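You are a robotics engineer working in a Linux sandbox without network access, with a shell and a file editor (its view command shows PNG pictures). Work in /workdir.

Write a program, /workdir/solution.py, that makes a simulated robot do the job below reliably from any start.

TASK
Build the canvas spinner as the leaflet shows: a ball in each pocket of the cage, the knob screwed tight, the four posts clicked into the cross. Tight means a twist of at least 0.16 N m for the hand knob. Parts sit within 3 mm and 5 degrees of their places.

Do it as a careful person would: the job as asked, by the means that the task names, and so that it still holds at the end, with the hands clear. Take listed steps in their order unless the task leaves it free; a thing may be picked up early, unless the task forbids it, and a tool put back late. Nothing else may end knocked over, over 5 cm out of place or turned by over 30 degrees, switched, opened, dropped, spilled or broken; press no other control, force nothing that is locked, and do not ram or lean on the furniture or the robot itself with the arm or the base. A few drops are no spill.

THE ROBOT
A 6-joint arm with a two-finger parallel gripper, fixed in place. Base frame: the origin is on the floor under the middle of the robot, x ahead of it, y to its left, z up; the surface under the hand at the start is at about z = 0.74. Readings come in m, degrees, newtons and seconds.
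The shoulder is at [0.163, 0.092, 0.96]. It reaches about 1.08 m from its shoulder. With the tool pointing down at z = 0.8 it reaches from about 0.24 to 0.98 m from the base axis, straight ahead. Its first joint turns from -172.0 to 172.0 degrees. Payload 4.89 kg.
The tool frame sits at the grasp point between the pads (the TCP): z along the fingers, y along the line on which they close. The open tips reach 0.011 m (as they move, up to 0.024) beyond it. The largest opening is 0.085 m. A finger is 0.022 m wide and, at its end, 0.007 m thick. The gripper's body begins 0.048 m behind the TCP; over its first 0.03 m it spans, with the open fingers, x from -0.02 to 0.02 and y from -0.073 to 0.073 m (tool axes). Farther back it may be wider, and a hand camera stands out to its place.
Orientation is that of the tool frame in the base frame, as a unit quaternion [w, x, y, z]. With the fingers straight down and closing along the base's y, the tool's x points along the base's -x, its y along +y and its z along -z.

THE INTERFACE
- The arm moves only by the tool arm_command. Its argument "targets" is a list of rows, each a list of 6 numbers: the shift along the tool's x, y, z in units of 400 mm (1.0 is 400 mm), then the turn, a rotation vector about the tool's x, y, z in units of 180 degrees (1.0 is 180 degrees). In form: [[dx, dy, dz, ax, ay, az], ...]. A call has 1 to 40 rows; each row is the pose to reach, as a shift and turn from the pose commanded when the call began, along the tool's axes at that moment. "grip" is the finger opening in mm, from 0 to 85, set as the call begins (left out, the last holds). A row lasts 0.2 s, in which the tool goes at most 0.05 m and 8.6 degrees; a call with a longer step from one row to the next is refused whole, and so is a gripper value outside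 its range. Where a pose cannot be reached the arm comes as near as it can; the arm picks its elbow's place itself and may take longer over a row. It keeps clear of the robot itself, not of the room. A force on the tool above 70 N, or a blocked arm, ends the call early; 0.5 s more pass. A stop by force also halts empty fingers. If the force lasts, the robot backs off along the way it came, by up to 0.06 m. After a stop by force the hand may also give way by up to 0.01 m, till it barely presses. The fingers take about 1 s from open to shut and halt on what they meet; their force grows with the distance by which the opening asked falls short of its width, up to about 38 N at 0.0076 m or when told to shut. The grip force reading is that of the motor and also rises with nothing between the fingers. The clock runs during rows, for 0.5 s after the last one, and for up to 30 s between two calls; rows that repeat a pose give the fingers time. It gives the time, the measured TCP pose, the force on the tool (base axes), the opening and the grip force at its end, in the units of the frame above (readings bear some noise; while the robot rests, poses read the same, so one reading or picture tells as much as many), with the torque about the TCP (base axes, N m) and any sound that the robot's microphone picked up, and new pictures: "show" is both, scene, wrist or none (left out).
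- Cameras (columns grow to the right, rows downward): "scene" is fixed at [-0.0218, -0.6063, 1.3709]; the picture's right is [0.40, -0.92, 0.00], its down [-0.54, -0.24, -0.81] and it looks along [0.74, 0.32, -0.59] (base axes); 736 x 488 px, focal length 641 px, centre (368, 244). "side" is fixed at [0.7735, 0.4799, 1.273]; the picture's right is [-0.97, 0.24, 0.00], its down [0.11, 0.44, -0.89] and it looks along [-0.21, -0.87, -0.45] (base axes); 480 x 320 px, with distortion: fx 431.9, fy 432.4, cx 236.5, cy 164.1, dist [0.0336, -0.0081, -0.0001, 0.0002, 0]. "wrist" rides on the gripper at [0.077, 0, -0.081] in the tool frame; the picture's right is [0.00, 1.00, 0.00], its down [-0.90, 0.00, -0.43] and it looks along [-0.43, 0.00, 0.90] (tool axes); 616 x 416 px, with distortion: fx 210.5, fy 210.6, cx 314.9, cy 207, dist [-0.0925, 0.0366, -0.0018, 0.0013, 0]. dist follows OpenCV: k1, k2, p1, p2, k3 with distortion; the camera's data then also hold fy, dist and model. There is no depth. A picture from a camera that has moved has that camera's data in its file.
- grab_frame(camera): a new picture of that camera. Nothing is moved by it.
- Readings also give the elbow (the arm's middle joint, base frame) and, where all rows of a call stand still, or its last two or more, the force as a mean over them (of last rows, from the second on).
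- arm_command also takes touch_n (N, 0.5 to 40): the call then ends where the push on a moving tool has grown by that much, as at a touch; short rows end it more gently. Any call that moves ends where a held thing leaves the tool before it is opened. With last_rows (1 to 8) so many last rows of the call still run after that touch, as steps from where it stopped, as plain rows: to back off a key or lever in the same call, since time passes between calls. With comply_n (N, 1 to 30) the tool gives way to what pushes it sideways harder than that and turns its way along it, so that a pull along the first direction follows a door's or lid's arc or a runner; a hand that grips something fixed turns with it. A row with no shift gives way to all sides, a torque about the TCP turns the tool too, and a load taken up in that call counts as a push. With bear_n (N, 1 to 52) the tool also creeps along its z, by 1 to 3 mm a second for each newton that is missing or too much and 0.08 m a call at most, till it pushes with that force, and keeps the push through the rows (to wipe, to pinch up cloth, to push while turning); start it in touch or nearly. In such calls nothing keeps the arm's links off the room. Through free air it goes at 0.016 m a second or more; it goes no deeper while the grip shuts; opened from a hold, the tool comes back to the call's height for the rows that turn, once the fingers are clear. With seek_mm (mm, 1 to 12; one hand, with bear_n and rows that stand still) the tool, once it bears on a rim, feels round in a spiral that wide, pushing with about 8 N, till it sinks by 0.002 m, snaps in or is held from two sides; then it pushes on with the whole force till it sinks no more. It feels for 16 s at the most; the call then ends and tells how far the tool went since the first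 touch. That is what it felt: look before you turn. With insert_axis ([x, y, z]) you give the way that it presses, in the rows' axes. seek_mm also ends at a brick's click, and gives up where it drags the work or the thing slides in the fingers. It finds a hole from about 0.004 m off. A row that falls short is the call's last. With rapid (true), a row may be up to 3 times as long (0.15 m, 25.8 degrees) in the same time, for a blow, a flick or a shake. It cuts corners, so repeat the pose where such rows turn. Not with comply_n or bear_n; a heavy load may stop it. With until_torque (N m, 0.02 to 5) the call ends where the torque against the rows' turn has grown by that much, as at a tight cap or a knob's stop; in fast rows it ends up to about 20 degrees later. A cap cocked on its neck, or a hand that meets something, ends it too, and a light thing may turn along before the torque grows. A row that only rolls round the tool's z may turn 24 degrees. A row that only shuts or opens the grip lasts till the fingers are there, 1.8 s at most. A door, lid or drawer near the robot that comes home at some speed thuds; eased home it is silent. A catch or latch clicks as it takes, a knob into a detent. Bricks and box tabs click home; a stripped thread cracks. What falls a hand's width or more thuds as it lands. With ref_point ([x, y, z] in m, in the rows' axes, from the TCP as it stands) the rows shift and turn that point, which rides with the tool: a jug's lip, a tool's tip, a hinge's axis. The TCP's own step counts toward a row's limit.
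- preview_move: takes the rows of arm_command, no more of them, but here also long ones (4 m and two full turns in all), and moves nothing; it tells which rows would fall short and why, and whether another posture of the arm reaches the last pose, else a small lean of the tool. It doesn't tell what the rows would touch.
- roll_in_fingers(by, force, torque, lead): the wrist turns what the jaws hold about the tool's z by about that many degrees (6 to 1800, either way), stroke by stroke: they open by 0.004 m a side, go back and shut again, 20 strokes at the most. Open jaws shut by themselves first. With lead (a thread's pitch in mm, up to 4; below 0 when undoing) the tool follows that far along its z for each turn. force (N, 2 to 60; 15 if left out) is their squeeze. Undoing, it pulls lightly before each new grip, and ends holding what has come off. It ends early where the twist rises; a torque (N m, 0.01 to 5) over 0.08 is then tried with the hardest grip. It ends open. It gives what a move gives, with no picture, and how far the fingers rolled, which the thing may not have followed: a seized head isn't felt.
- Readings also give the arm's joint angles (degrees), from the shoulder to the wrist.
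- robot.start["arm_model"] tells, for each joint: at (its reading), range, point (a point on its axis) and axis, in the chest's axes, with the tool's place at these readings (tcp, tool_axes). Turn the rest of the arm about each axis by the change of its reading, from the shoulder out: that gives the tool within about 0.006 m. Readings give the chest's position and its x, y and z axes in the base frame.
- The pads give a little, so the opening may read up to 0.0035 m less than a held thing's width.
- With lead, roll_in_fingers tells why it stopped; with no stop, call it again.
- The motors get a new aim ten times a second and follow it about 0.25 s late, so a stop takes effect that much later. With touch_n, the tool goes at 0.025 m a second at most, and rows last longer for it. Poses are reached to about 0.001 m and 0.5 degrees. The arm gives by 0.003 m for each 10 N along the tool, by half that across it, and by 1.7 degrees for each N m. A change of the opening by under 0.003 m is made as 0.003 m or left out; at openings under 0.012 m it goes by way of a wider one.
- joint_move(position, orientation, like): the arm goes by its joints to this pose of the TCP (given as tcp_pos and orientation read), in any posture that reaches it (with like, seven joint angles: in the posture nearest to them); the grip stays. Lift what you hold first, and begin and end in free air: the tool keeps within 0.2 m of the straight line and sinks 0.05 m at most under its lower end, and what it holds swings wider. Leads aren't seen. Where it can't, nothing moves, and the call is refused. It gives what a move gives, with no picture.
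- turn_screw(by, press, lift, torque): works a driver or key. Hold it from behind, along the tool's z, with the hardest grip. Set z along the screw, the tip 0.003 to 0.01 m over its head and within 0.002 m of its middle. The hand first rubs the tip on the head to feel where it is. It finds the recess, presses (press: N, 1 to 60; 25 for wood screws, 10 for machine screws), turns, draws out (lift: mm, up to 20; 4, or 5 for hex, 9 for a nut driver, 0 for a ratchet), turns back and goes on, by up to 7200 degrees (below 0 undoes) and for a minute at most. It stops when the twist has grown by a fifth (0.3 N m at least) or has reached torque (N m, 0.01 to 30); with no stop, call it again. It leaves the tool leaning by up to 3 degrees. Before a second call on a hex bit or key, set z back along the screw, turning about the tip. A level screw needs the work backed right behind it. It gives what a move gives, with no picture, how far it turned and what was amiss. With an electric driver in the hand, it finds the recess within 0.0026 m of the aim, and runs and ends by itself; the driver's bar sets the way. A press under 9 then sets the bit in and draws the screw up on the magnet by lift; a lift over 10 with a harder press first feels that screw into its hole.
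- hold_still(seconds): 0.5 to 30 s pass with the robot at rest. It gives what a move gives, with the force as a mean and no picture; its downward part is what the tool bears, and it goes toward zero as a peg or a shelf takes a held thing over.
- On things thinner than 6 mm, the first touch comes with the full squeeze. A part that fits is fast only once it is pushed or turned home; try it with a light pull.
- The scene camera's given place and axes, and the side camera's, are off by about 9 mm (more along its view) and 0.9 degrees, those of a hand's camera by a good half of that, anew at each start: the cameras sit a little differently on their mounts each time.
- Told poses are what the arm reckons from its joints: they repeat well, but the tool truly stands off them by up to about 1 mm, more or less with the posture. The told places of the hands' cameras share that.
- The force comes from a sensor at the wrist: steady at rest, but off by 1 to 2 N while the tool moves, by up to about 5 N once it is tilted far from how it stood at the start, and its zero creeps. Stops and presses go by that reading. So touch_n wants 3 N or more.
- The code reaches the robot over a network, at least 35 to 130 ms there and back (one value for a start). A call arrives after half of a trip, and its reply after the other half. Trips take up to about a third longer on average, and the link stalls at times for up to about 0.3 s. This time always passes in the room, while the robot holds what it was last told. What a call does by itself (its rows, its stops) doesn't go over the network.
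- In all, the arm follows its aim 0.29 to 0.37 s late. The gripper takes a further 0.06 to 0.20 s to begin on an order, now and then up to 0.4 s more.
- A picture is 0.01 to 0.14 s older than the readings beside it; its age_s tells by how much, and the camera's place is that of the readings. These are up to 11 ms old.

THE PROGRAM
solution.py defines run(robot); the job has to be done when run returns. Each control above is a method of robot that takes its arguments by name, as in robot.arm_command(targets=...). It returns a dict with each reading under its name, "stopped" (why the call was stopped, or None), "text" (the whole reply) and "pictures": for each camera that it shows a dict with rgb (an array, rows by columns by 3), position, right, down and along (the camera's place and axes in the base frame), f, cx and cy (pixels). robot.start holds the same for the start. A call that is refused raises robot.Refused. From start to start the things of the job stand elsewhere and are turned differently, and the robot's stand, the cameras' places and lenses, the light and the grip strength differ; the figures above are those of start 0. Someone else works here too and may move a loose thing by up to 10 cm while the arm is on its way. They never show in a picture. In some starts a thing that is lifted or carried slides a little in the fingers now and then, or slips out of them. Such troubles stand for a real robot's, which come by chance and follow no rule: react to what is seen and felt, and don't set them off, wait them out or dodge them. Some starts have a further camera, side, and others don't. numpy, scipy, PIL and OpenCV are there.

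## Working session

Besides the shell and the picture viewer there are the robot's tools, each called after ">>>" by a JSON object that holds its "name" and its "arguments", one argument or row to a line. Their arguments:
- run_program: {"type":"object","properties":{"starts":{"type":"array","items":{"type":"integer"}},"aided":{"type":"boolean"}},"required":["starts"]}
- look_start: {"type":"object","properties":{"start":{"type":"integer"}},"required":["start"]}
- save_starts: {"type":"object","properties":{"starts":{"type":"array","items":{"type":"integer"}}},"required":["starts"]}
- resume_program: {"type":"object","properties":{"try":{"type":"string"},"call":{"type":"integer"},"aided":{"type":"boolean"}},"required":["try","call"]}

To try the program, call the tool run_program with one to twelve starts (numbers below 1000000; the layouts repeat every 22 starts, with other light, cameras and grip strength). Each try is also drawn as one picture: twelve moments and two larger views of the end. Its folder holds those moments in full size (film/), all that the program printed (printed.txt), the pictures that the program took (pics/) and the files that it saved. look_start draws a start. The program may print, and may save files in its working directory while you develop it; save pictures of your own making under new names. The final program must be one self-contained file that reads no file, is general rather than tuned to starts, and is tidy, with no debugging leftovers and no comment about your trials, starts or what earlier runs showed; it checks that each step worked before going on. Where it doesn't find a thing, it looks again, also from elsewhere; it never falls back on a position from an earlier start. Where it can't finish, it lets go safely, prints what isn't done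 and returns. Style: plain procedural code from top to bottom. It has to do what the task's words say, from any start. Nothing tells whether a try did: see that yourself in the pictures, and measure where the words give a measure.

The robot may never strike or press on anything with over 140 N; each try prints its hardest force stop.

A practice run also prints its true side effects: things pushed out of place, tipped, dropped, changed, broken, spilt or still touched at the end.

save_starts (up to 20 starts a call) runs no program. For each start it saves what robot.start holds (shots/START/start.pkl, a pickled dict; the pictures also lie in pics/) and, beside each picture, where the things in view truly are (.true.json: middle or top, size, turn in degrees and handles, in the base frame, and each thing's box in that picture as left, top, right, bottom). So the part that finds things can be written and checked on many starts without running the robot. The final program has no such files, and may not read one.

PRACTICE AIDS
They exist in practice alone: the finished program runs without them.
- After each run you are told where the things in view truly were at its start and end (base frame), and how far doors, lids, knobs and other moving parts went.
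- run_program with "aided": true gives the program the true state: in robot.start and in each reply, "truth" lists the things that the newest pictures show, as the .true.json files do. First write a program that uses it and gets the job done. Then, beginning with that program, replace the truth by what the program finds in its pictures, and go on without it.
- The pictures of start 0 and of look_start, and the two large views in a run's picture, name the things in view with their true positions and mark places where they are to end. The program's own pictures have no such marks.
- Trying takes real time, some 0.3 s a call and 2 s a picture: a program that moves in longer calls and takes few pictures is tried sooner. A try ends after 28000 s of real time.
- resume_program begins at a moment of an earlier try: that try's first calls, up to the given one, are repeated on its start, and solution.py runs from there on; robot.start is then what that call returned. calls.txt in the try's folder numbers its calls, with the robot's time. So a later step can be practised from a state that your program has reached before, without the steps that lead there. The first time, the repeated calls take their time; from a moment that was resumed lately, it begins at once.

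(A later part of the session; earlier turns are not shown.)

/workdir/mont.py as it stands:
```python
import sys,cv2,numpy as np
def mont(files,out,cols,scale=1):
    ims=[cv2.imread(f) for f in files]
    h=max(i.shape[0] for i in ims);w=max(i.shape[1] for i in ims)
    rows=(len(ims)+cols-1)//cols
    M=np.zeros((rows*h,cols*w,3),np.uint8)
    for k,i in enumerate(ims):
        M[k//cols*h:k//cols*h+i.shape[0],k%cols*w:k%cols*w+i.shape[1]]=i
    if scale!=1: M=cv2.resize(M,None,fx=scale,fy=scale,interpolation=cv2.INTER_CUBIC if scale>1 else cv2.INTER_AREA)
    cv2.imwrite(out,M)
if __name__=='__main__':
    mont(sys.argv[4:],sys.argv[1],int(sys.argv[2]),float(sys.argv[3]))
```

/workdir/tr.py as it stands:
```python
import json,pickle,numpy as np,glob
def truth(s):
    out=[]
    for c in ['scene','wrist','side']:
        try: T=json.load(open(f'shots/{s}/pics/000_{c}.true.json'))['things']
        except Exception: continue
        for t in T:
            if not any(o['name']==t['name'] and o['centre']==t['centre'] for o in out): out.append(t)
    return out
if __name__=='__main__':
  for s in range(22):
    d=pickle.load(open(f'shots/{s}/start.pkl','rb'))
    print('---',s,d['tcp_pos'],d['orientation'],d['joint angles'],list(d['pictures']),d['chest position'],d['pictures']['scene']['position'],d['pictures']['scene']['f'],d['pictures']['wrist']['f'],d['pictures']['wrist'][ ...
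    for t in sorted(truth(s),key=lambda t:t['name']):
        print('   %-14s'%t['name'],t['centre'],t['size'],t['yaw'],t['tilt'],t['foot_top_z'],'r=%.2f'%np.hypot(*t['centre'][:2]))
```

View /workdir/v/m1.png

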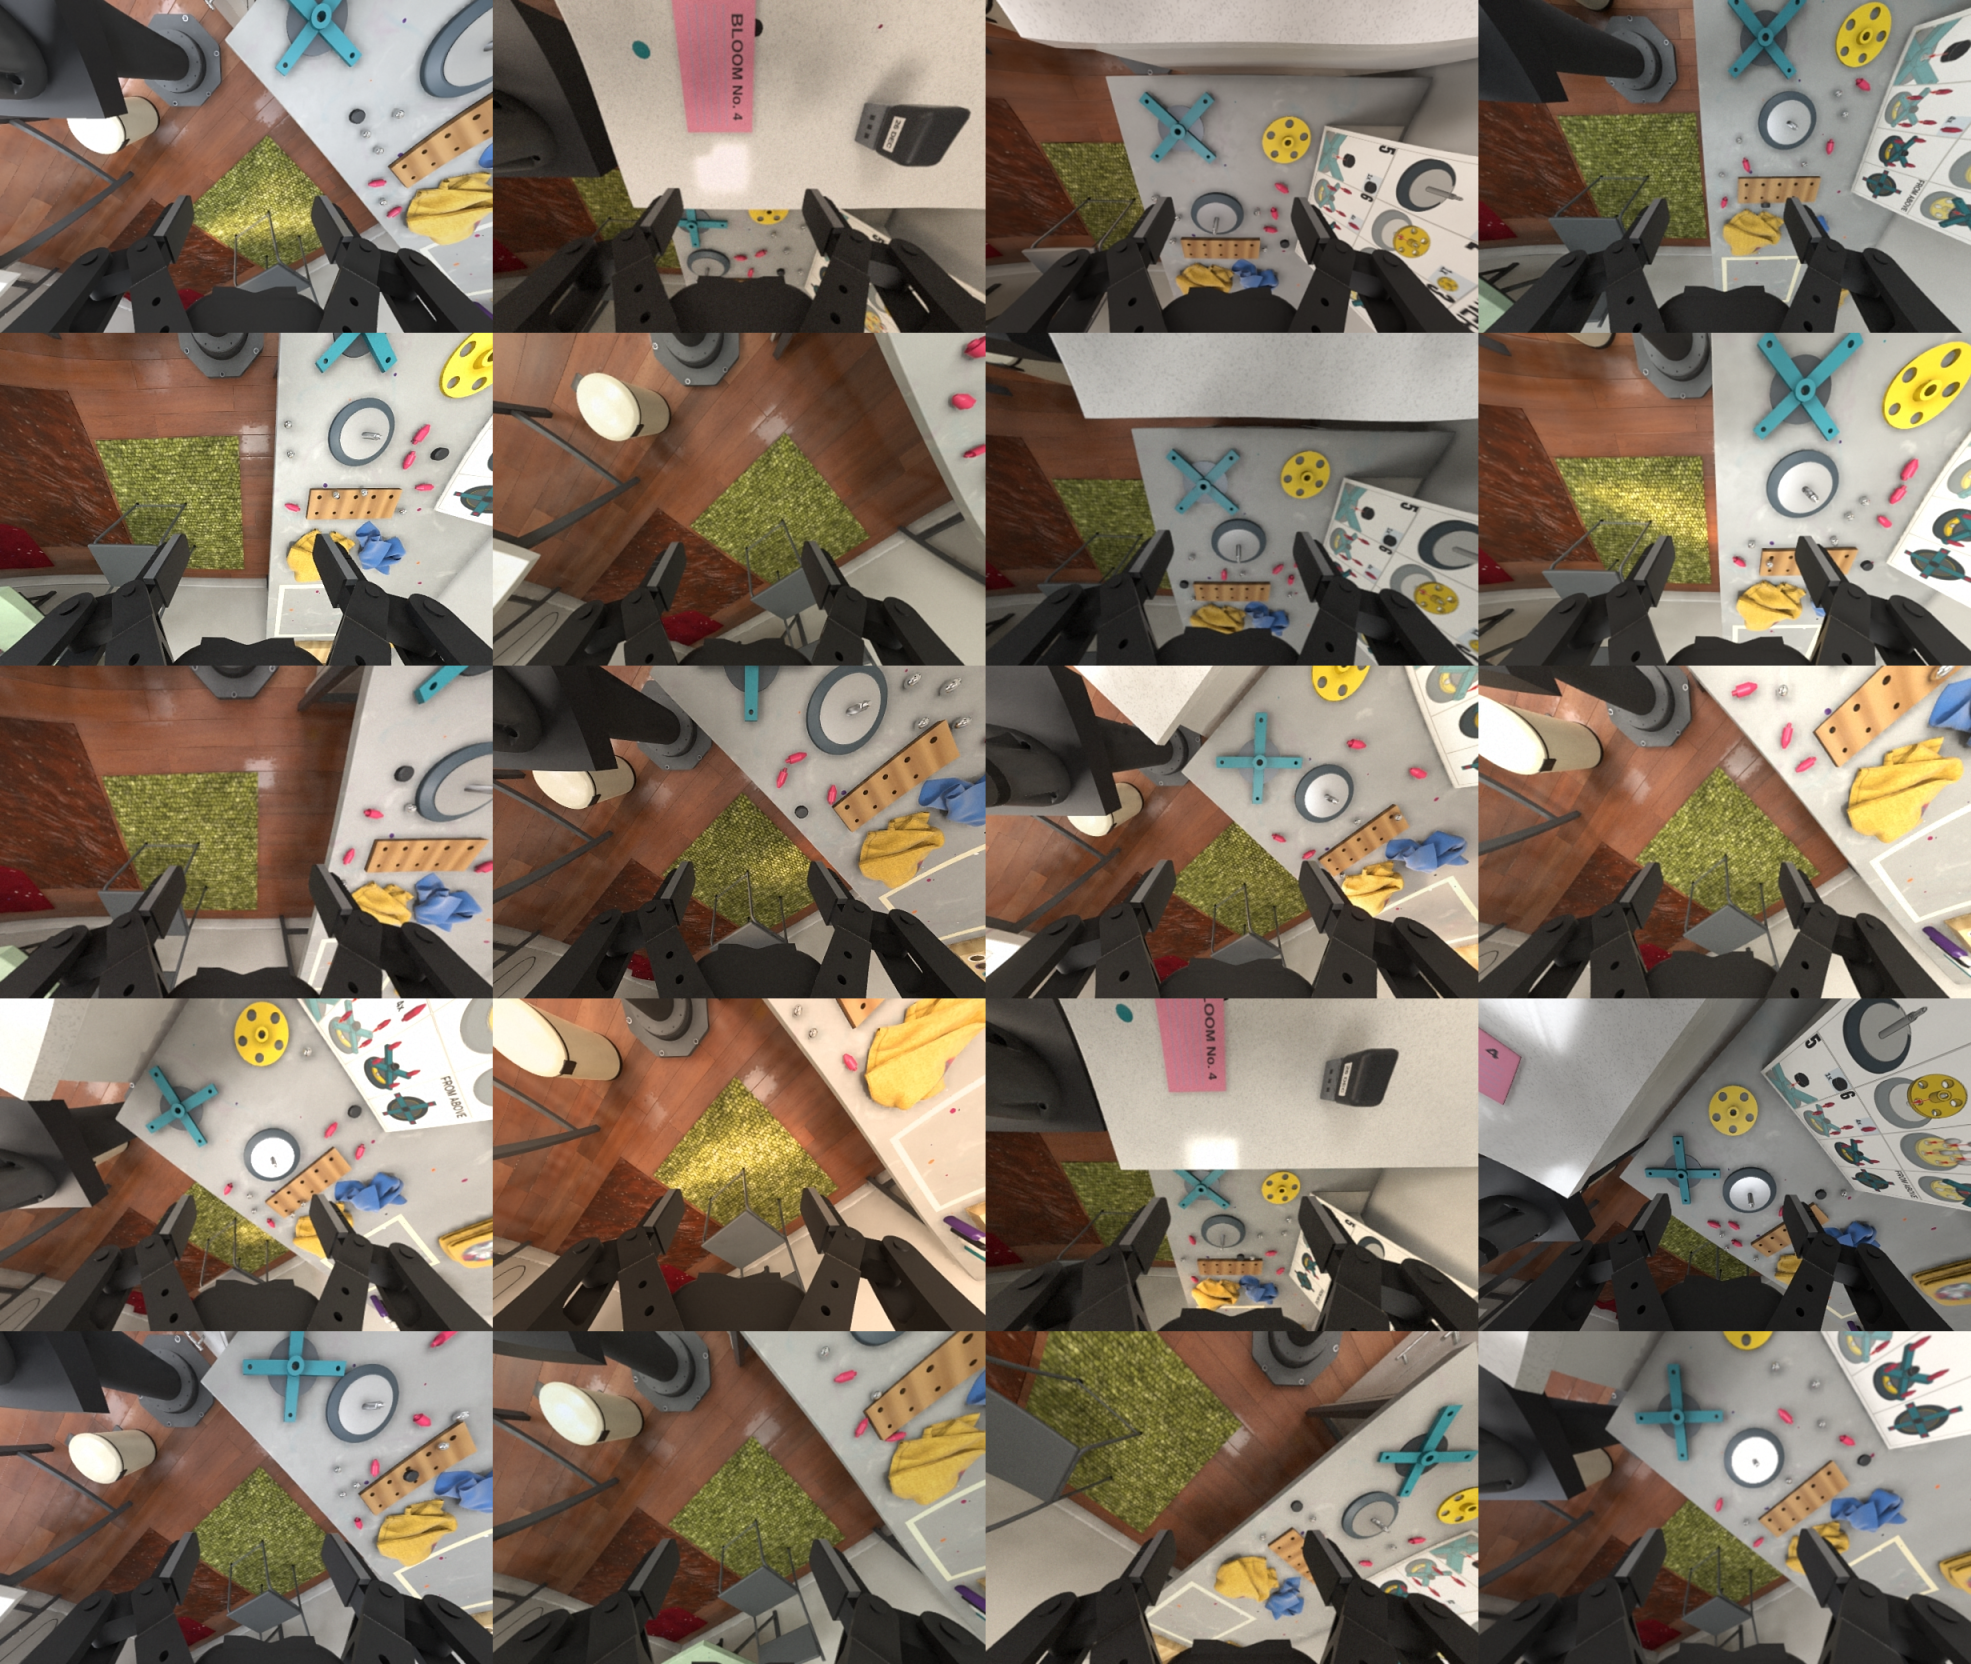

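```bash
cd /workdir; cat > tr2.py <<'E'
from tr import *
from scipy.spatial.transform import Rotation as R
np.set_printoptions(precision=3,suppress=True,linewidth=200)
names=set()
for s in range(22):
    d=pickle.load(open(f'shots/{s}/start.pkl','rb'))
    T=truth(s)
    q=d['orientation'];Rt=R.from_quat([q[1],q[2],q[3],q[0]]).as_matrix()
    w=d['pictures']['wrist']
    print('---',s,d['tcp_pos'],d['joint angles'],list(d['pictures']),'cam',Rt.T@(w['position']-d['tcp_pos']),Rt.T@w['along'],w['f'],w['cx'],w['cy'],w['dist'])
    g=lambda n:[t for t in T if t['name']==n]
    print('  foot',g('spinner foot')[0]['centre'][:2],'cage',g('ball cage')[0]['centre'][:2],'cross',g('spinner cross')[0]['centre'][:2],'board',[(t['centre'][:2],t['yaw']) for t in g('parts board')], 'rmax %.2f'%max(np.hypot(*t['centre'][:2]) for t in T if t['name'] in('steel ball','canvas post','hand knob','ball cage')), 'nball',len(g('steel ball')),'npost',len(g('canvas post')))
    for t in T:
        if t['name'] in('steel ball','canvas post','hand knob') and (t['centre'][2]>0.7495 or t['tilt'] not in (0,90)): print('      ',t['name'],t['centre'],t['tilt'])
        if t['name'] not in names: names.add(t['name']); print('   NEW',t)
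E
python3 tr2.py
```

```text
--- 0 [0.5029, -0.2921, 1.1015] [-48.0, 3.1, 0.0, 92.8, 96.0, 90.0, -48.0] ['scene', 'wrist', 'side'] cam [ 0.077  0.    -0.081] [-0.43  -0.001  0.903] 210.5 314.9 207.0 [-0.092  0.037 -0.002  0.001  0.   ]
  foot [0.681, -0.345] cage [0.922, -0.317] cross [0.765, -0.185] board [([0.546, -0.503], -135.0)] rmax 0.97 nball 5 npost 4
   NEW {'name': 'spinner foot', 'centre': [0.681, -0.345, 0.778], 'size': [0.15, 0.15, 0.077], 'yaw': -113.0, 'tilt': 0, 'foot_top_z': [0.74, 0.817], 'box': [322, 250, 420, 324]}
   NEW {'name': 'ball cage', 'centre': [0.922, -0.317, 0.748], 'size': [0.11, 0.11, 0.017], 'yaw': -129.0, 'tilt': 0, 'foot_top_z': [0.74, 0.757], 'box': [376, 190, 436, 225]}
   NEW {'name': 'spinner cross', 'centre': [0.765, -0.185, 0.752], 'size': [0.2, 0.2, 0.024], 'yaw': -90.0, 'tilt': 0, 'foot_top_z': [0.74, 0.764], 'box': [248, 201, 359, 272]}
   NEW {'name': 'steel ball', 'centre': [0.407, -0.414, 0.749], 'size': [0.019, 0.019, 0.019], 'yaw': -74.0, 'tilt': 0, 'foot_top_z': [0.74, 0.759], 'box': [330, 432, 346, 449]}
   NEW {'name': 'hand knob', 'centre': [0.726, -0.521, 0.747], 'size': [0.03, 0.03, 0.014], 'yaw': 150.0, 'tilt': 0, 'foot_top_z': [0.74, 0.754], 'box': [481, 291, 501, 309]}
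   NEW {'name': 'canvas post', 'centre': [0.552, -0.42, 0.749], 'size': [0.018, 0.018, 0.045], 'yaw': 141.0, 'tilt': 90, 'foot_top_z': [0.74, 0.758], 'box': [372, 349, 402, 367]}
   NEW {'name': 'parts board', 'centre': [0.546, -0.503, 0.746], 'size': [0.09, 0.25, 0.013], 'yaw': -135.0, 'tilt': 0, 'foot_top_z': [0.74, 0.753], 'box': [343, 330, 546, 441]}
--- 1 [0.188, 0.3986, 1.0162] [53.5, -10.4, 0.0, 118.2, 107.7, 90.0, 53.6] ['scene', 'wrist', 'side'] cam [ 0.077 -0.    -0.081] [-0.429 -0.001  0.903] 210.5 314.9 207.0 [-0.092  0.037 -0.002  0.001  0.   ]
  foot [0.052, 0.794] cage [-0.126, 0.686] cross [0.006, 0.509] board [] rmax 0.98 nball 5 npost 4
       steel ball [0.117, 0.906, 0.762] 0
--- 2 [0.055, 0.4482, 1.0227] [73.2, -6.3, 0.0, 113.7, 107.5, 90.0, 73.3] ['scene', 'wrist', 'side'] cam [ 0.079 -0.001 -0.08 ] [-0.429 -0.001  0.903] 210.5 314.9 207.0 [-0.092  0.037 -0.002  0.001  0.   ]
  foot [0.534, 0.328] cage [0.289, 0.517] cross [0.338, 0.302] board [] rmax 0.87 nball 5 npost 4
   NEW {'name': 'label card', 'centre': [-0.03, 0.42, 0.911], 'size': [0.127, 0.076, 0.002], 'yaw': 0.0, 'tilt': 0, 'foot_top_z': [0.909, 0.913], 'box': [187, 63, 247, 108]}
   NEW {'name': 'date stamp', 'centre': [0.02, 0.6, 0.948], 'size': [0.05, 0.034, 0.076], 'yaw': 0.0, 'tilt': 0, 'foot_top_z': [0.91, 0.986], 'box': [287, 29, 312, 73]}
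   NEW {'name': 'top sink unit drawer', 'centre': [-0.098, 0.526, 0.788], 'handles': [[-0.098, 0.28, 0.805]], 'moves': 'slides', 'axis': [0.0, -1.0, 0.0], 'now': 0.0, 'shut_open': [0.0, 0.475], 'box': [132, 101, 225, 205]}
--- 3 [0.3703, 0.4904, 1.0301] [44.3, 11.8, 0.0, 93.6, 105.4, 90.0, 44.3] ['scene', 'wrist', 'side'] cam [ 0.077 -0.    -0.081] [-0.429  0.002  0.903] 210.5 314.9 207.0 [-0.092  0.037 -0.002  0.001  0.   ]
  foot [0.624, 0.438] cage [0.407, 0.607] cross [0.381, 0.368] board [] rmax 0.99 nball 5 npost 4
   NEW {'name': 'spinner leaflet', 'centre': [0.58, 0.786, 0.873], 'size': [0.42, 0.193, 0.265], 'yaw': 0.0, 'tilt': 0, 'foot_top_z': [0.74, 1.005], 'box': [521, 52, 736, 425]}
--- 4 [0.2157, 0.5429, 1.0951] [60.3, 8.0, 0.0, 88.4, 96.3, 90.0, 60.3] ['scene', 'wrist', 'side'] cam [ 0.077 -0.    -0.08 ] [-0.429  0.001  0.903] 210.5 314.9 207.0 [-0.092  0.037 -0.002  0.001  0.   ]
  foot [0.22, 0.695] cage [0.035, 0.839] cross [0.04, 0.622] board [([0.428, 0.697], 0.0)] rmax 0.88 nball 5 npost 4
       hand knob [0.481, 0.661, 0.755] 50
--- 5 [0.5348, 0.1661, 1.0773] [3.9, -0.2, 0.0, 99.8, 99.7, 90.0, 3.9] ['scene', 'wrist', 'side'] cam [ 0.077  0.    -0.08 ] [-0.431 -0.002  0.902] 210.5 314.9 207.0 [-0.092  0.037 -0.002  0.001  0.   ]
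  foot [0.488, 0.418] cage [0.363, 0.607] cross [0.29, 0.372] board [] rmax 0.92 nball 5 npost 4
       steel ball [0.629, 0.454, 0.762] 0
       steel ball [0.636, 0.38, 0.762] 0
--- 6 [0.4916, 0.2425, 1.0476] [13.6, -0.5, 0.0, 104.6, 104.1, 90.0, 13.6] ['scene', 'wrist', 'side'] cam [ 0.077  0.    -0.08 ] [-0.431 -0.001  0.902] 210.5 314.9 207.0 [-0.092  0.037 -0.002  0.001  0.   ]
  foot [0.168, 0.723] cage [-0.096, 0.673] cross [0.055, 0.549] board [] rmax 0.95 nball 5 npost 4
       steel ball [0.313, 0.891, 0.762] 0
--- 7 [0.328, 0.4448, 1.0238] [44.0, 3.8, 0.0, 103.8, 107.6, 90.0, 43.9] ['scene', 'wrist', 'side'] cam [ 0.077 -0.    -0.081] [-0.429  0.001  0.903] 210.5 314.9 207.0 [-0.092  0.037 -0.002  0.001  0.   ]
  foot [0.559, 0.451] cage [0.369, 0.599] cross [0.39, 0.372] board [] rmax 1.01 nball 5 npost 4
--- 8 [0.4134, 0.2569, 0.992] [18.1, -6.4, 0.0, 118.6, 112.2, 90.0, 18.2] ['scene', 'wrist', 'side'] cam [ 0.077  0.    -0.081] [-0.429  0.002  0.903] 210.5 314.9 207.0 [-0.092  0.037 -0.002  0.001  0.   ]
  foot [0.461, 0.403] cage [0.291, 0.576] cross [0.29, 0.372] board [([0.678, 0.459], 0.0)] rmax 0.94 nball 5 npost 4
       steel ball [0.667, 0.353, 0.762] 0
--- 9 [0.568, 0.0745, 0.9985] [-6.8, 4.2, 0.0, 107.3, 111.4, 90.0, -6.8] ['scene', 'wrist', 'side'] cam [ 0.077  0.    -0.08 ] [-0.431  0.     0.902] 210.5 314.9 207.0 [-0.092  0.037 -0.002  0.001  0.   ]
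  foot [0.555, 0.496] cage [0.348, 0.641] cross [0.34, 0.422] board [] rmax 1.00 nball 5 npost 4
       steel ball [0.598, 0.417, 0.749] 115
--- 10 [0.2168, 0.4259, 1.0399] [52.6, -6.1, 0.0, 111.0, 104.9, 90.0, 52.6] ['scene', 'wrist', 'side'] cam [ 0.077  0.    -0.081] [-0.43   0.001  0.903] 210.5 314.9 207.0 [-0.092  0.037 -0.002  0.001  0.   ]
  foot [0.062, 0.617] cage [-0.175, 0.599] cross [-0.023, 0.433] board [([0.197, 0.751], 45.0)] rmax 0.93 nball 5 npost 4
--- 11 [0.1011, 0.4547, 1.0907] [67.8, -7.1, 0.0, 104.2, 97.2, 90.0, 67.7] ['scene', 'wrist', 'side'] cam [ 0.077  0.    -0.08 ] [-0.43   0.001  0.903] 210.5 314.9 207.0 [-0.092  0.037 -0.002  0.001  0.   ]
  foot [0.125, 0.675] cage [-0.132, 0.657] cross [0.048, 0.503] board [] rmax 0.90 nball 5 npost 4
       steel ball [0.178, 0.884, 0.762] 0
       steel ball [0.384, 0.796, 0.749] 58
--- 12 [0.3338, 0.4278, 1.0228] [42.1, 2.2, 0.0, 105.6, 107.9, 90.0, 42.0] ['scene', 'wrist', 'side'] cam [ 0.077  0.    -0.08 ] [-0.43  -0.002  0.903] 210.5 314.9 207.0 [-0.092  0.037 -0.002  0.001  0.   ]
  foot [0.005, 0.668] cage [-0.217, 0.536] cross [-0.058, 0.397] board [([0.161, 0.716], 45.0)] rmax 0.84 nball 5 npost 4
       steel ball [0.109, 0.734, 0.76] 31
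       steel ball [0.143, 0.768, 0.761] 12
--- 13 [-0.0645, 0.5898, 1.0703] [89.1, 13.7, 0.0, 85.2, 98.8, 90.1, 89.0] ['scene', 'wrist', 'side'] cam [ 0.077  0.    -0.08 ] [-0.43   0.001  0.903] 210.5 314.9 207.0 [-0.092  0.037 -0.002  0.001  0.   ]
  foot [0.032, 0.644] cage [-0.237, 0.612] cross [-0.092, 0.421] board [([0.126, 0.751], 45.0)] rmax 0.88 nball 5 npost 4
       steel ball [0.221, 0.716, 0.762] 0
       steel ball [0.179, 0.745, 0.762] 0
--- 14 [0.4653, 0.4228, 1.0892] [33.0, 11.0, 0.0, 85.8, 96.8, 90.0, 33.0] ['scene', 'wrist', 'side'] cam [ 0.077 -0.    -0.08 ] [-0.431  0.001  0.902] 210.5 314.9 207.0 [-0.092  0.037 -0.002  0.001  0.   ]
  foot [0.015, 0.591] cage [-0.224, 0.556] cross [-0.058, 0.397] board [] rmax 0.76 nball 5 npost 4
       hand knob [0.214, 0.628, 0.76] 0
--- 15 [0.1478, 0.4197, 1.0759] [60.0, -10.9, 0.0, 109.6, 98.7, 90.0, 59.9] ['scene', 'wrist', 'side'] cam [ 0.077  0.    -0.08 ] [-0.428 -0.     0.904] 210.5 314.9 207.0 [-0.092  0.037 -0.002  0.001  0.   ]
  foot [0.523, 0.375] cage [0.35, 0.549] cross [0.34, 0.322] board [] rmax 0.96 nball 5 npost 4
--- 16 [-0.1905, 0.5932, 1.0485] [100.9, 19.8, 0.0, 80.3, 100.1, 90.0, 100.9] ['scene', 'wrist', 'side'] cam [ 0.077  0.    -0.081] [-0.429 -0.     0.903] 210.5 314.9 207.0 [-0.092  0.037 -0.002  0.001  0.   ]
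  foot [0.0, 0.649] cage [-0.215, 0.601] cross [-0.058, 0.468] board [] rmax 0.92 nball 5 npost 4
       steel ball [0.178, 0.803, 0.761] 18
--- 17 [0.2537, 0.4659, 1.0674] [52.0, 0.3, 0.0, 100.8, 101.1, 90.0, 52.0] ['scene', 'wrist', 'side'] cam [ 0.077 -0.    -0.08 ] [-0.43  -0.002  0.903] 210.5 314.9 207.0 [-0.092  0.037 -0.002  0.001  0.   ]
  foot [0.149, 0.692] cage [-0.054, 0.677] cross [0.083, 0.539] board [] rmax 0.93 nball 5 npost 4
       steel ball [0.227, 0.893, 0.762] 0
       hand knob [0.299, 0.855, 0.76] 0
--- 18 [0.3491, 0.4289, 1.0956] [41.0, 1.3, 0.0, 95.6, 97.1, 90.0, 41.0] ['scene', 'wrist', 'side'] cam [ 0.077 -0.    -0.08 ] [-0.431  0.001  0.903] 210.5 314.9 207.0 [-0.092  0.037 -0.002  0.001  0.   ]
  foot [0.062, 0.687] cage [-0.174, 0.68] cross [-0.023, 0.503] board [] rmax 0.93 nball 5 npost 4
       steel ball [0.066, 0.793, 0.749] 35
--- 19 [0.4625, -0.2981, 1.0471] [-52.1, 0.3, 0.0, 103.8, 104.1, 90.0, -52.1] ['scene', 'wrist', 'side'] cam [ 0.077 -0.    -0.081] [-0.43   0.001  0.903] 210.5 314.9 207.0 [-0.092  0.037 -0.002  0.001  0.   ]
  foot [0.632, 0.063] cage [0.602, 0.305] cross [0.468, 0.129] board [] rmax 0.92 nball 5 npost 4
--- 20 [0.0503, 0.5514, 1.0903] [76.9, 6.2, 0.0, 91.1, 97.4, 90.0, 76.9] ['scene', 'wrist', 'side'] cam [ 0.077  0.    -0.08 ] [-0.431  0.002  0.902] 210.5 314.9 207.0 [-0.092  0.037 -0.002  0.001  0.   ]
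  foot [0.077, 0.608] cage [-0.202, 0.584] cross [-0.023, 0.433] board [([0.197, 0.751], 45.0)] rmax 0.90 nball 5 npost 4
--- 21 [-0.044, 0.5943, 1.0271] [87.1, 15.0, 0.0, 90.1, 105.0, 90.0, 87.0] ['scene', 'wrist', 'side'] cam [ 0.077 -0.    -0.08 ] [-0.431 -0.001  0.902] 210.5 314.9 207.0 [-0.092  0.037 -0.002  0.001  0.   ]
  foot [0.062, 0.758] cage [-0.157, 0.785] cross [-0.062, 0.585] board [] rmax 0.97 nball 5 npost 4
       steel ball [0.165, 0.867, 0.762] 0
       hand knob [0.272, 0.894, 0.755] 40
```

```bash
cd /workdir; cat > solution.py <<'E'
import numpy as np, pickle, os, time
from scipy.spatial.transform import Rotation as Rot

def pose(r):
    q=r['orientation']
    return np.array(r['tcp_pos'],float), Rot.from_quat([q[1],q[2],q[3],q[0]]).as_matrix()

def down(yaw):
    c,s=np.cos(yaw),np.sin(yaw)
    return np.array([[c,s,0],[s,-c,0],[0,0,-1.]])

def run(robot):
    print(os.getcwd(), os.path.exists('/workdir/tr.py'), [a for a in dir(robot) if a[0]!='_'])
    S={'r':robot.start}
    log=[]
    def go(p,R,**kw):
        p0,R0=pose(S['r'])
        d=R0.T@(np.array(p)-p0); w=Rot.from_matrix(R0.T@R).as_rotvec()
        n=int(max(1,np.ceil(np.linalg.norm(d)/0.045),np.ceil(np.degrees(np.linalg.norm(w))/8)))
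        rows=[list(np.r_[d*k/n/0.4,w*k/n/np.pi]) for k in range(1,n+1)]
        rows+= [rows[-1]]*2
        r=robot.arm_command(targets=rows,**kw); S['r']=r
        p1,R1=pose(r)
        print(n,'err',np.round((p1-p)*1000,2),np.round(np.degrees(Rot.from_matrix(R1@R.T).as_rotvec()),2),r['stopped'],r['t'],r['joint angles'])
        log.append(r)
        return r
    T=robot.start['truth']
    print(type(T), T if isinstance(T,dict) else T[:2])
    g=lambda n:[np.array(t['centre']) for t in T if t['name']==n]
    foot=g('spinner foot')[0]; cage=g('ball cage')[0]; cross=g('spinner cross')[0]; post=g('canvas post'); knob=g('hand knob')[0]
    base=np.arctan2(foot[1],foot[0])+np.pi
    r=go([foot[0],foot[1],1.0],down(base),show='both')
    print(r['text']); print(r.keys()); print(r['pictures']['wrist'].keys())
    for dy in (-1.4,-0.7,0.7,1.4,0):
        go([foot[0],foot[1],0.9],down(base+dy),show='wrist')
    go([foot[0],foot[1],0.85],down(base),show='both')
    go([foot[0],foot[1],0.9],down(base))
    for c,z in ((cross,0.82),(cage,0.80),(post[0],0.79),(post[1],0.79),(knob,0.79),(g('steel ball')[0],0.79)):
        go([c[0],c[1],0.9],down(base),show='wrist')
        go([c[0],c[1],z],down(base),show='wrist')
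        go([c[0],c[1],z],down(base+0.8),show='wrist')
        go([c[0],c[1],0.9],down(base))
    for gr in (60,40,30,18,0):
        p,R=pose(S['r']); r=go(p,R,grip=gr); r=go(p,R,show='wrist'); print(r['opening'],r['grasp_force'])
    print(robot.preview_move(targets=[[0,0,0.1,0,0,0],[-2,0,0,0,0,0]]))
    pickle.dump(log,open('log.pkl','wb'))
E
```

```text
(no output)
```

>>> {"name": "run_program", "arguments": {
  "starts": [8],
  "aided": true
}}

```text
start 8: the program ran to its end; ended at 87 s after 43 calls; force stops 0; side effects: none; picture: runs/003_start8/film.png
truly, at the start (base frame, m): spinner foot middle [0.461, 0.403, 0.778], turned 5.0 degrees; ball cage middle [0.291, 0.576, 0.748], turned 0.0 degrees; spinner cross middle [0.29, 0.372, 0.752], turned 45.0 degrees; steel ball middle [0.495, 0.551, 0.749], turned -110.0 degrees; steel ball middle [0.535, 0.529, 0.749], turned -177.0 degrees; steel ball middle [0.605, 0.512, 0.749], turned 95.0 degrees; steel ball middle [0.614, 0.305, 0.749], turned -70.0 degrees; steel ball middle [0.667, 0.353, 0.762], turned 103.0 degrees; hand knob middle [0.698, 0.636, 0.747], turned -26.0 degrees; canvas post middle [0.673, 0.277, 0.749], turned 47.0 degrees; canvas post middle [0.549, 0.621, 0.749], turned 144.0 degrees; canvas post middle [0.423, 0.62, 0.749], turned 176.0 degrees; canvas post middle [0.479, 0.622, 0.749], turned -14.0 degrees; parts board middle [0.678, 0.459, 0.746], turned 0.0 degrees
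truly, at the end (base frame, m): spinner foot middle [0.461, 0.403, 0.778], turned 5.0 degrees; ball cage middle [0.291, 0.576, 0.748], turned 0.0 degrees; spinner cross middle [0.29, 0.372, 0.752], turned 45.0 degrees; steel ball middle [0.495, 0.551, 0.749], turned -110.0 degrees; steel ball middle [0.535, 0.529, 0.749], turned -177.0 degrees; steel ball middle [0.605, 0.512, 0.749], turned 95.0 degrees; steel ball middle [0.614, 0.305, 0.749], turned -70.0 degrees; steel ball middle [0.667, 0.353, 0.762], turned 103.0 degrees; hand knob middle [0.698, 0.636, 0.747], turned -26.0 degrees; canvas post middle [0.673, 0.277, 0.749], turned 47.0 degrees; canvas post middle [0.549, 0.621, 0.749], turned 144.0 degrees; canvas post middle [0.423, 0.62, 0.749], turned 176.0 degrees; canvas post middle [0.479, 0.622, 0.749], turned -14.0 degrees; spinner leaflet middle [0.48, 0.786, 0.873], turned 0.0 degrees; parts board middle [0.678, 0.459, 0.746], turned 0.0 degrees; blue cloth middle [0.839, 0.567, 0.757], its own corners [[0.829, 0.593, 0.741], [0.937, 0.634, 0.763], [0.796, 0.587, 0.767], [0.73, 0.513, 0.742]], 31% lying open
ar posture reaches the last pose from here)', 'truth': [{'name': 'spinner foot', 'centre': [0.461, 0.403, 0.778], 'size': [0.15, 0.15, 0.077], 'yaw': 5.0, 'tilt': 0, 'foot_top_z': [0.74, 0.817]}, {'name': 'ball cage', 'centre': [0.291, 0.576, 0.748], 'size': [0.11, 0.11, 0.017], 'yaw': 0.0, 'tilt': 0, 'foot_top_z': [0.74, 0.757]}, {'name': 'spinner cross', 'centre': [0.29, 0.372, 0.752], 'size': [0.2, 0.2, 0.024], 'yaw': 45.0, 'tilt': 0, 'foot_top_z': [0.74, 0.764]}, {'name': 'steel ball', 'centre': [0.495, 0.551, 0.749], 'size': [0.019, 0.019, 0.019], 'yaw': -110.0, 'tilt': 0, 'foot_top_z': [0.74, 0.759]}, {'name': 'steel ball', 'centre': [0.535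, 0.529, 0.749], 'size': [0.019, 0.019, 0.019], 'yaw': -177.0, 'tilt': 0, 'foot_top_z': [0.74, 0.759]}, {'name': 'steel ball', 'centre': [0.605, 0.512, 0.749], 'size': [0.019, 0.019, 0.019], 'yaw': 95.0, 'tilt': 0, 'foot_top_z': [0.74, 0.759]}, {'name': 'steel ball', 'centre': [0.614, 0.305, 0.749], 'size': [0.019, 0.019, 0.019], 'yaw': -70.0, 'tilt': 0, 'foot_top_z': [0.74, 0.759]}, {'name': 'steel ball', 'centre': [0.667, 0.353, 0.762], 'size': [0.019, 0.019, 0.019], 'yaw': 103.0, 'tilt': 0, 'foot_top_z': [0.753, 0.772]}, {'name': 'hand knob', 'centre': [0.698, 0.636, 0.747], 'size': [0.03, 0.03, 0.014], 'yaw': -26.0, 'tilt': 0, 'foot_top_z': [0.74, 0.754]}, {'name': 'canvas post', 'centre': [0.673, 0.277, 0.749], 'size': [0.018, 0.018, 0.045], 'yaw': 47.0, 'tilt': 90, 'foot_top_z': [0.74, 0.758]}, {'name': 'canvas post', 'centre': [0.549, 0.621, 0.749], 'size': [0.018, 0.018, 0.045], 'yaw': 144.0, 'tilt': 90, 'foot_top_z': [0.739, 0.759]}, {'name': 'canvas post', 'centre': [0.423, 0.62, 0.749], 'size': [0.018, 0.018, 0.045], 'yaw': 176.0, 'tilt': 90, 'foot_top_z': [0.74, 0.758]}, {'name': 'canvas post', 'centre': [0.479, 0.622, 0.749], 'size': [0.018, 0.018, 0.045], 'yaw': -14.0, 'tilt': 90, 'foot_top_z': [0.74, 0.758]}, {'name': 'spinner leaflet', 'centre': [0.48, 0.786, 0.873], 'size': [0.42, 0.193, 0.265], 'yaw': 0.0, 'tilt': 0, 'foot_top_z': [0.74, 1.005]}, {'name': 'parts board', 'centre': [0.678, 0.459, 0.746], 'size': [0.09, 0.25, 0.013], 'yaw': 0.0, 'tilt': 0, 'foot_top_z': [0.74, 0.753]}, {'name': 'blue cloth', 'centre': [0.839, 0.567, 0.757], 'corners': [[0.918, 0.541, 0.751], [0.88, 0.651, 0.753], [0.73, 0.513, 0.742], [0.774, 0.476, 0.758]], 'top_z': 0.785, 'own_corners': [[0.829, 0.593, 0.741], [0.937, 0.634, 0.763], [0.796, 0.587, 0.767], [0.73, 0.513, 0.742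]], 'lies_open': 0.31}], 'pictures': {}}
```

```bash
cd /workdir; ls runs/003_start8 runs/003_start8/pics | head -40; cut -c1-400 runs/003_start8/printed.txt; head -c 900 runs/003_start8/calls.txt
```

```text
runs/003_start8:
calls.txt
film
film.png
log.pkl
pics
printed.txt
solution.py

runs/003_start8/pics:
000_scene.json
000_scene.png
000_side.json
000_side.png
000_wrist.json
000_wrist.png
001_scene.json
001_scene.png
001_wrist.json
001_wrist.png
002_wrist.json
002_wrist.png
003_wrist.json
003_wrist.png
005_wrist.json
005_wrist.png
006_wrist.json
006_wrist.png
008_wrist.json
008_wrist.png
009_scene.json
009_scene.png
009_wrist.json
009_wrist.png
011_wrist.json
011_wrist.png
012_wrist.json
012_wrist.png
014_wrist.json
014_wrist.png
/workdir/runs/003_start8 True ['Refused', 'start']
<class 'list'> [{'name': 'spinner foot', 'centre': [0.461, 0.403, 0.778], 'size': [0.15, 0.15, 0.077], 'yaw': 5.0, 'tilt': 0, 'foot_top_z': [0.74, 0.817]}, {'name': 'ball cage', 'centre': [0.291, 0.576, 0.748], 'size': [0.11, 0.11, 0.017], 'yaw': 0.0, 'tilt': 0, 'foot_top_z': [0.74, 0.757]}]
6 err [-0.6  0.1  0. ] [-0.07 -0.15 -0.3 ] None 2.3 [31.6, 11.3, 0.0, 98.8, 110.3, 90.1, -9.4]
t: 2.3
tcp_pos: [0.4604, 0.4031, 1.0]
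orientation: [0.001, -0.349, 0.937, -0.001]
wrist_force: [0.3, -0.4, -1.0]
mean force: [0.47, 0.37, -0.74]
moment: [0.05, 0.03, 0.01]
opening: 0.0852
grasp_force: 0.0
joint angles: [31.6, 11.3, 0.0, 98.8, 110.3, 90.1, -9.4]
elbow: [0.1269, 0.0498, 1.3772]
joints allow a turn about the tool's z of: [180.0, -160.0]
chest position: [-0.0, 0.0, 0.96]
chest axes: [[1.0, 0.0, 0.0], [0.0, 1.0, 0.0], [0.0, 0.0, 1.0]]
dict_keys(['stopped', 'text', 't', 'tcp_pos', 'orientation', 'wrist_force', 'mean force', 'moment', 'opening', 'grasp_force', 'joint angles', 'elbow', "joints allow a turn about the tool's z of", 'chest position', 'chest axes', 'truth', 'pictures'])
dict_keys(['position', 'right', 'down', 'along', 'f', 'cx', 'cy', 'fy', 'dist', 'model', 'age_s', 'rgb'])
10 err [0.2 0.2 0.1] [-0.14  0.29  0.37] None 5.5 [31.5, 17.9, 0.0, 106.5, 124.1, 89.9, 70.1]
5 err [0.1 0.2 0.1] [0.11 0.   0.09] None 7.6 [31.5, 17.8, 0.0, 106.8, 124.7, 89.9, 30.4]
11 err [ 0.1 -0.2  0. ] [ 0.07 -0.09 -0.19] None 11.0 [31.4, 17.7, 0.0, 106.9, 124.7, 90.0, -49.6]
6 err [ 0.1 -0.2  0. ] [0.06 0.1  0.06] None 13.3 [31.4, 17.8, 0.0, 106.9, 124.6, 89.9, -90.1]
11 err [-0.3 -0.3  0.2] [-0.07 -0.15 -0.05] None 16.6 [31.5, 17.7, 0.0, 107.0, 124.8, 90.1, -9.6]
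2 err [ 0.4  0.2 -0.5] [-0.07 -0.15  0.06] None 18.1 [31.5, 22.2, 0.0, 109.7, 132.1, 90.1, -9.6]
2 err [-0.1 -0.3  0.1] [0.13 0.3  0.06] None 19.7 [31.4, 17.8, 0.0, 106.8, 124.4, 89.7, -9.8]
4 err [-0.6  0.4 -0.4] [-0.13 -0.3  -0.05] None 21.6 [40.6, 1.2, 0.0, 127.2, 128.5, 90.3, -0.5]
2 err [0.2 0.3 0.2] [ 0.07  0.15 -0.05] None 23.2 [40.3, 11.2, 0.0, 132.1, 143.2, 89.8, -0.8]
6 err [ 0.   0.5 -0.7] [0.   0.16 0.09] None 25.5 [40.4, 11.4, 0.0, 132.0, 143.2, 89.9, -46.7]
6 err [-0.1 -0.5  0.8] [ 0.21  0.08 -0.19] None 27.8 [40.3, 0.9, 0.0, 127.2, 128.3, 89.8, -0.7]
5 err [-0.2 -0.1 -1.3] [-0.28 -0.23  0.31] None 30.0 [55.8, 24.1, 0.0, 97.8, 121.8, 90.3, 14.4]
3 err [-0.3  0.2  0. ] [ 0.08 -0.21 -0.3 ] None 31.7 [55.7, 32.4, 0.0, 102.5, 135.1, 90.1, 14.8]
6 err [-0.3  0.3  0.1] [ 0.16 -0.   -0.24] None 34.0 [55.7, 32.4, 0.0, 102.5, 135.1, 89.9, -31.1]
6 err [ 1.  -0.2  0.2] [-0.11 -0.04  0.42] None 36.4 [55.7, 24.0, 0.0, 97.7, 121.6, 90.1, 14.1]
11 err [-0.5 -0.8 -1.9] [0.07 0.15 0.06] None 39.7 [12.7, 30.3, 0.0, 88.2, 118.3, 89.8, -28.4]
3 err [-0.2  0.1  0.4] [0.07 0.15 0.06] None 41.4 [12.8, 38.7, 0.0, 92.7, 131.2, 89.9, -28.4]
6 err [-0.3  0.2 -0.3] [ 0.    0.   -0.32] None 43.8 [12.9, 38.7, 0.0, 92.9, 131.6, 90.0, -73.9]
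6 err [-0.2  0.6  0.3] [-0.43 -0.16 -0.05] None 46.1 [13.0, 30.2, 0.0, 87.9, 118.1, 90.4, -28.1]
9 err [-1.2 -0.6  1.7] [0.21 0.08 0.42] None 49.0 [42.0, 45.4, 0.0, 61.7, 107.2, 89.8, 0.5]
3 err [-0.1  0.1  0. ] [ 0.21  0.08 -0.19] None 50.8 [42.0, 52.1, 0.0, 66.9, 119.0, 89.8, 0.9]
6 err [ 0.4 -0.2 -0.2] [-0.16  0.17 -0.07] None 53.1 [42.0, 52.2, 0.0, 66.4, 118.4, 90.0, -44.9]
6 err [-0.2 -0.3  1.1] [-0.03 -0.25 -0.05] None 55.4 [42.1, 45.5, 0.0, 61.6, 107.3, 90.2, 1.0]
4 err [-0.1  0.3 -1.2] [-0.11 -0.04 -0.05] None 57.4 [36.4, 70.7, 0.0, 13.4, 84.1, 90.1, -4.7]
3 err [-0.3  0.4  0.3] [-0.11 -0.04 -0.05] None 59.1 [36.4, 71.7, 0.0, 27.2, 99.0, 90.1, -4.7]
6 err [ 0.5  0.2 -0.6] [ 0.16 -0.    0.25] None 61.4 [36.3, 71.9, 0.0, 27.1, 99.0, 90.0, -50.9]
6 err [-0.1 -0.5  0.9] [ 0.13  0.3  -0.3 ] None 63.8 [36.3, 70.6, 0.0, 13.3, 83.8, 89.7, -4.7]
5 err [ 0.3 -0.6 -0.7] [-0.28 -0.23  0.21] None 65.9 [40.8, 33.9, 0.0, 82.1, 115.9, 90.3, -0.7]
3 err [-0.3  0.6 -0.2] [ 0.19 -0.17  0.21] None 67.7 [40.8, 41.7, 0.0, 87.1, 129.1, 90.0, -0.7]
6 err [0.1 0.1 0.1] [ 0.25  0.24 -0.4 ] None 70.0 [40.6, 41.8, 0.0, 86.9, 128.6, 89.6, -46.0]
6 err [-0.1 -0.2  0. ] [-0.34  0.24  0.31] None 72.3 [40.8, 34.0, 0.0, 81.7, 115.3, 90.1, -0.6]
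1 err [0. 0. 0.] [0. 0. 0.] None 74.1 [40.7, 34.0, 0.0, 81.7, 115.3, 90.1, -0.6]
1 err [0. 0. 0.] [0. 0. 0.] None 75.4 [40.7, 34.0, 0.0, 81.7, 115.3, 90.1, -0.6]
0.0605 0.0
1 err [0. 0. 0.] [0. 0. 0.] None 77.2 [40.7, 34.0, 0.0, 81.7, 115.3, 90.1, -0.6]
1 err [0. 0. 0.] [0. 0. 0.] None 78.6 [40.7, 34.0, 0.0, 81.7, 115.3, 90.1, -0.6]
0.0403 0.0
1 err [0. 0. 0.] [0. 0. 0.] None 80.1 [40.7, 34.0, 0.0, 81.7, 115.3, 90.1, -0.6]
1 err [0. 0. 0.] [0. 0. 0.] None 81.4 [40.7, 34.0, 0.0, 81.7, 115.3, 90.1, -0.6]
0.0305 0.1
1 err [0. 0. 0.] [0. 0. 0.] None 83.0 [40.7, 34.0, 0.0, 81.7, 115.3, 90.1, -0.6]
1 err [0. 0. 0.] [0. 0. 0.] None 84.3 [40.7, 34.0, 0.0, 81.7, 115.3, 90.1, -0.6]
0.0185 0.2
1 err [0. 0. 0.] [0. 0. 0.] None 86.0 [40.7, 34.0, 0.0, 81.7, 115.3, 90.1, -0.6]
1 err [0. 0. 0.] [0. 0. 0.] None 87.3 [40.7, 34.0, 0.0, 81.7, 115.3, 90.1, -0.6]
0.0 29.3
{'stopped': None, 'text': 'would fall short: row 2 (row 2: joint 3 at its end (1 is at the shoulder); short by 0.587 m and 0.0 degrees; no clear posture reaches the last pose from here)', 'would fall short': 'row 2 (row 2: joint 3 at its end (1 is at the shoulder); short by 0.587 m and 0.0 degrees; no clear posture reaches the last pose from here)', 'truth': [{'name': 'spinner foot', 'centre': [0.
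1 2.3 s arm_command
2 5.5 s arm_command
3 7.6 s arm_command
4 11.0 s arm_command
5 13.3 s arm_command
6 16.6 s arm_command
7 18.1 s arm_command
8 19.7 s arm_command
9 21.6 s arm_command
10 23.2 s arm_command
11 25.5 s arm_command
12 27.8 s arm_command
13 30.0 s arm_command
14 31.7 s arm_command
15 34.0 s arm_command
16 36.4 s arm_command
17 39.7 s arm_command
18 41.4 s arm_command
19 43.8 s arm_command
20 46.1 s arm_command
21 49.0 s arm_command
22 50.8 s arm_command
23 53.1 s arm_command
24 55.4 s arm_command
25 57.4 s arm_command
26 59.1 s arm_command
27 61.4 s arm_command
28 63.8 s arm_command
29 65.9 s arm_command
30 67.7 s arm_command
31 70.0 s arm_command
32 72.3 s arm_command
33 74.1 s arm_command
34 75.4 s arm_command
35 77.2 s arm_command
36 78.6 s arm_command
37 80.1 s arm_command
38 81.4 s arm_command
39 83.0 s arm_command
40 84.3 s arm_command
41 86.0 s arm_command
42 87.3 s 
```

```bash
cd /workdir; ls runs/003_start8/pics/*wrist.png | xargs -n1 basename | tr '\n' ' '; python3 - <<'E'
import glob
from mont import mont
f=sorted(glob.glob('runs/003_start8/pics/*wrist.png'))
mont([f[i] for i in (1,4,7,9,12,15,21,24,28,29,30,26)],'v/m1.png',3,1.05)
E
```

```text
000_wrist.png 001_wrist.png 002_wrist.png 003_wrist.png 005_wrist.png 006_wrist.png 008_wrist.png 009_wrist.png 011_wrist.png 012_wrist.png 014_wrist.png 016_wrist.png 018_wrist.png 019_wrist.png 022_wrist.png 023_wrist.png 025_wrist.png 027_wrist.png 029_wrist.png 030_wrist.png 033_wrist.png 034_wrist.png 035_wrist.png 038_wrist.png 039_wrist.png 041_wrist.png 045_wrist.png 047_wrist.png 050_wrist.png 052_wrist.png 055_wrist.png 
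```

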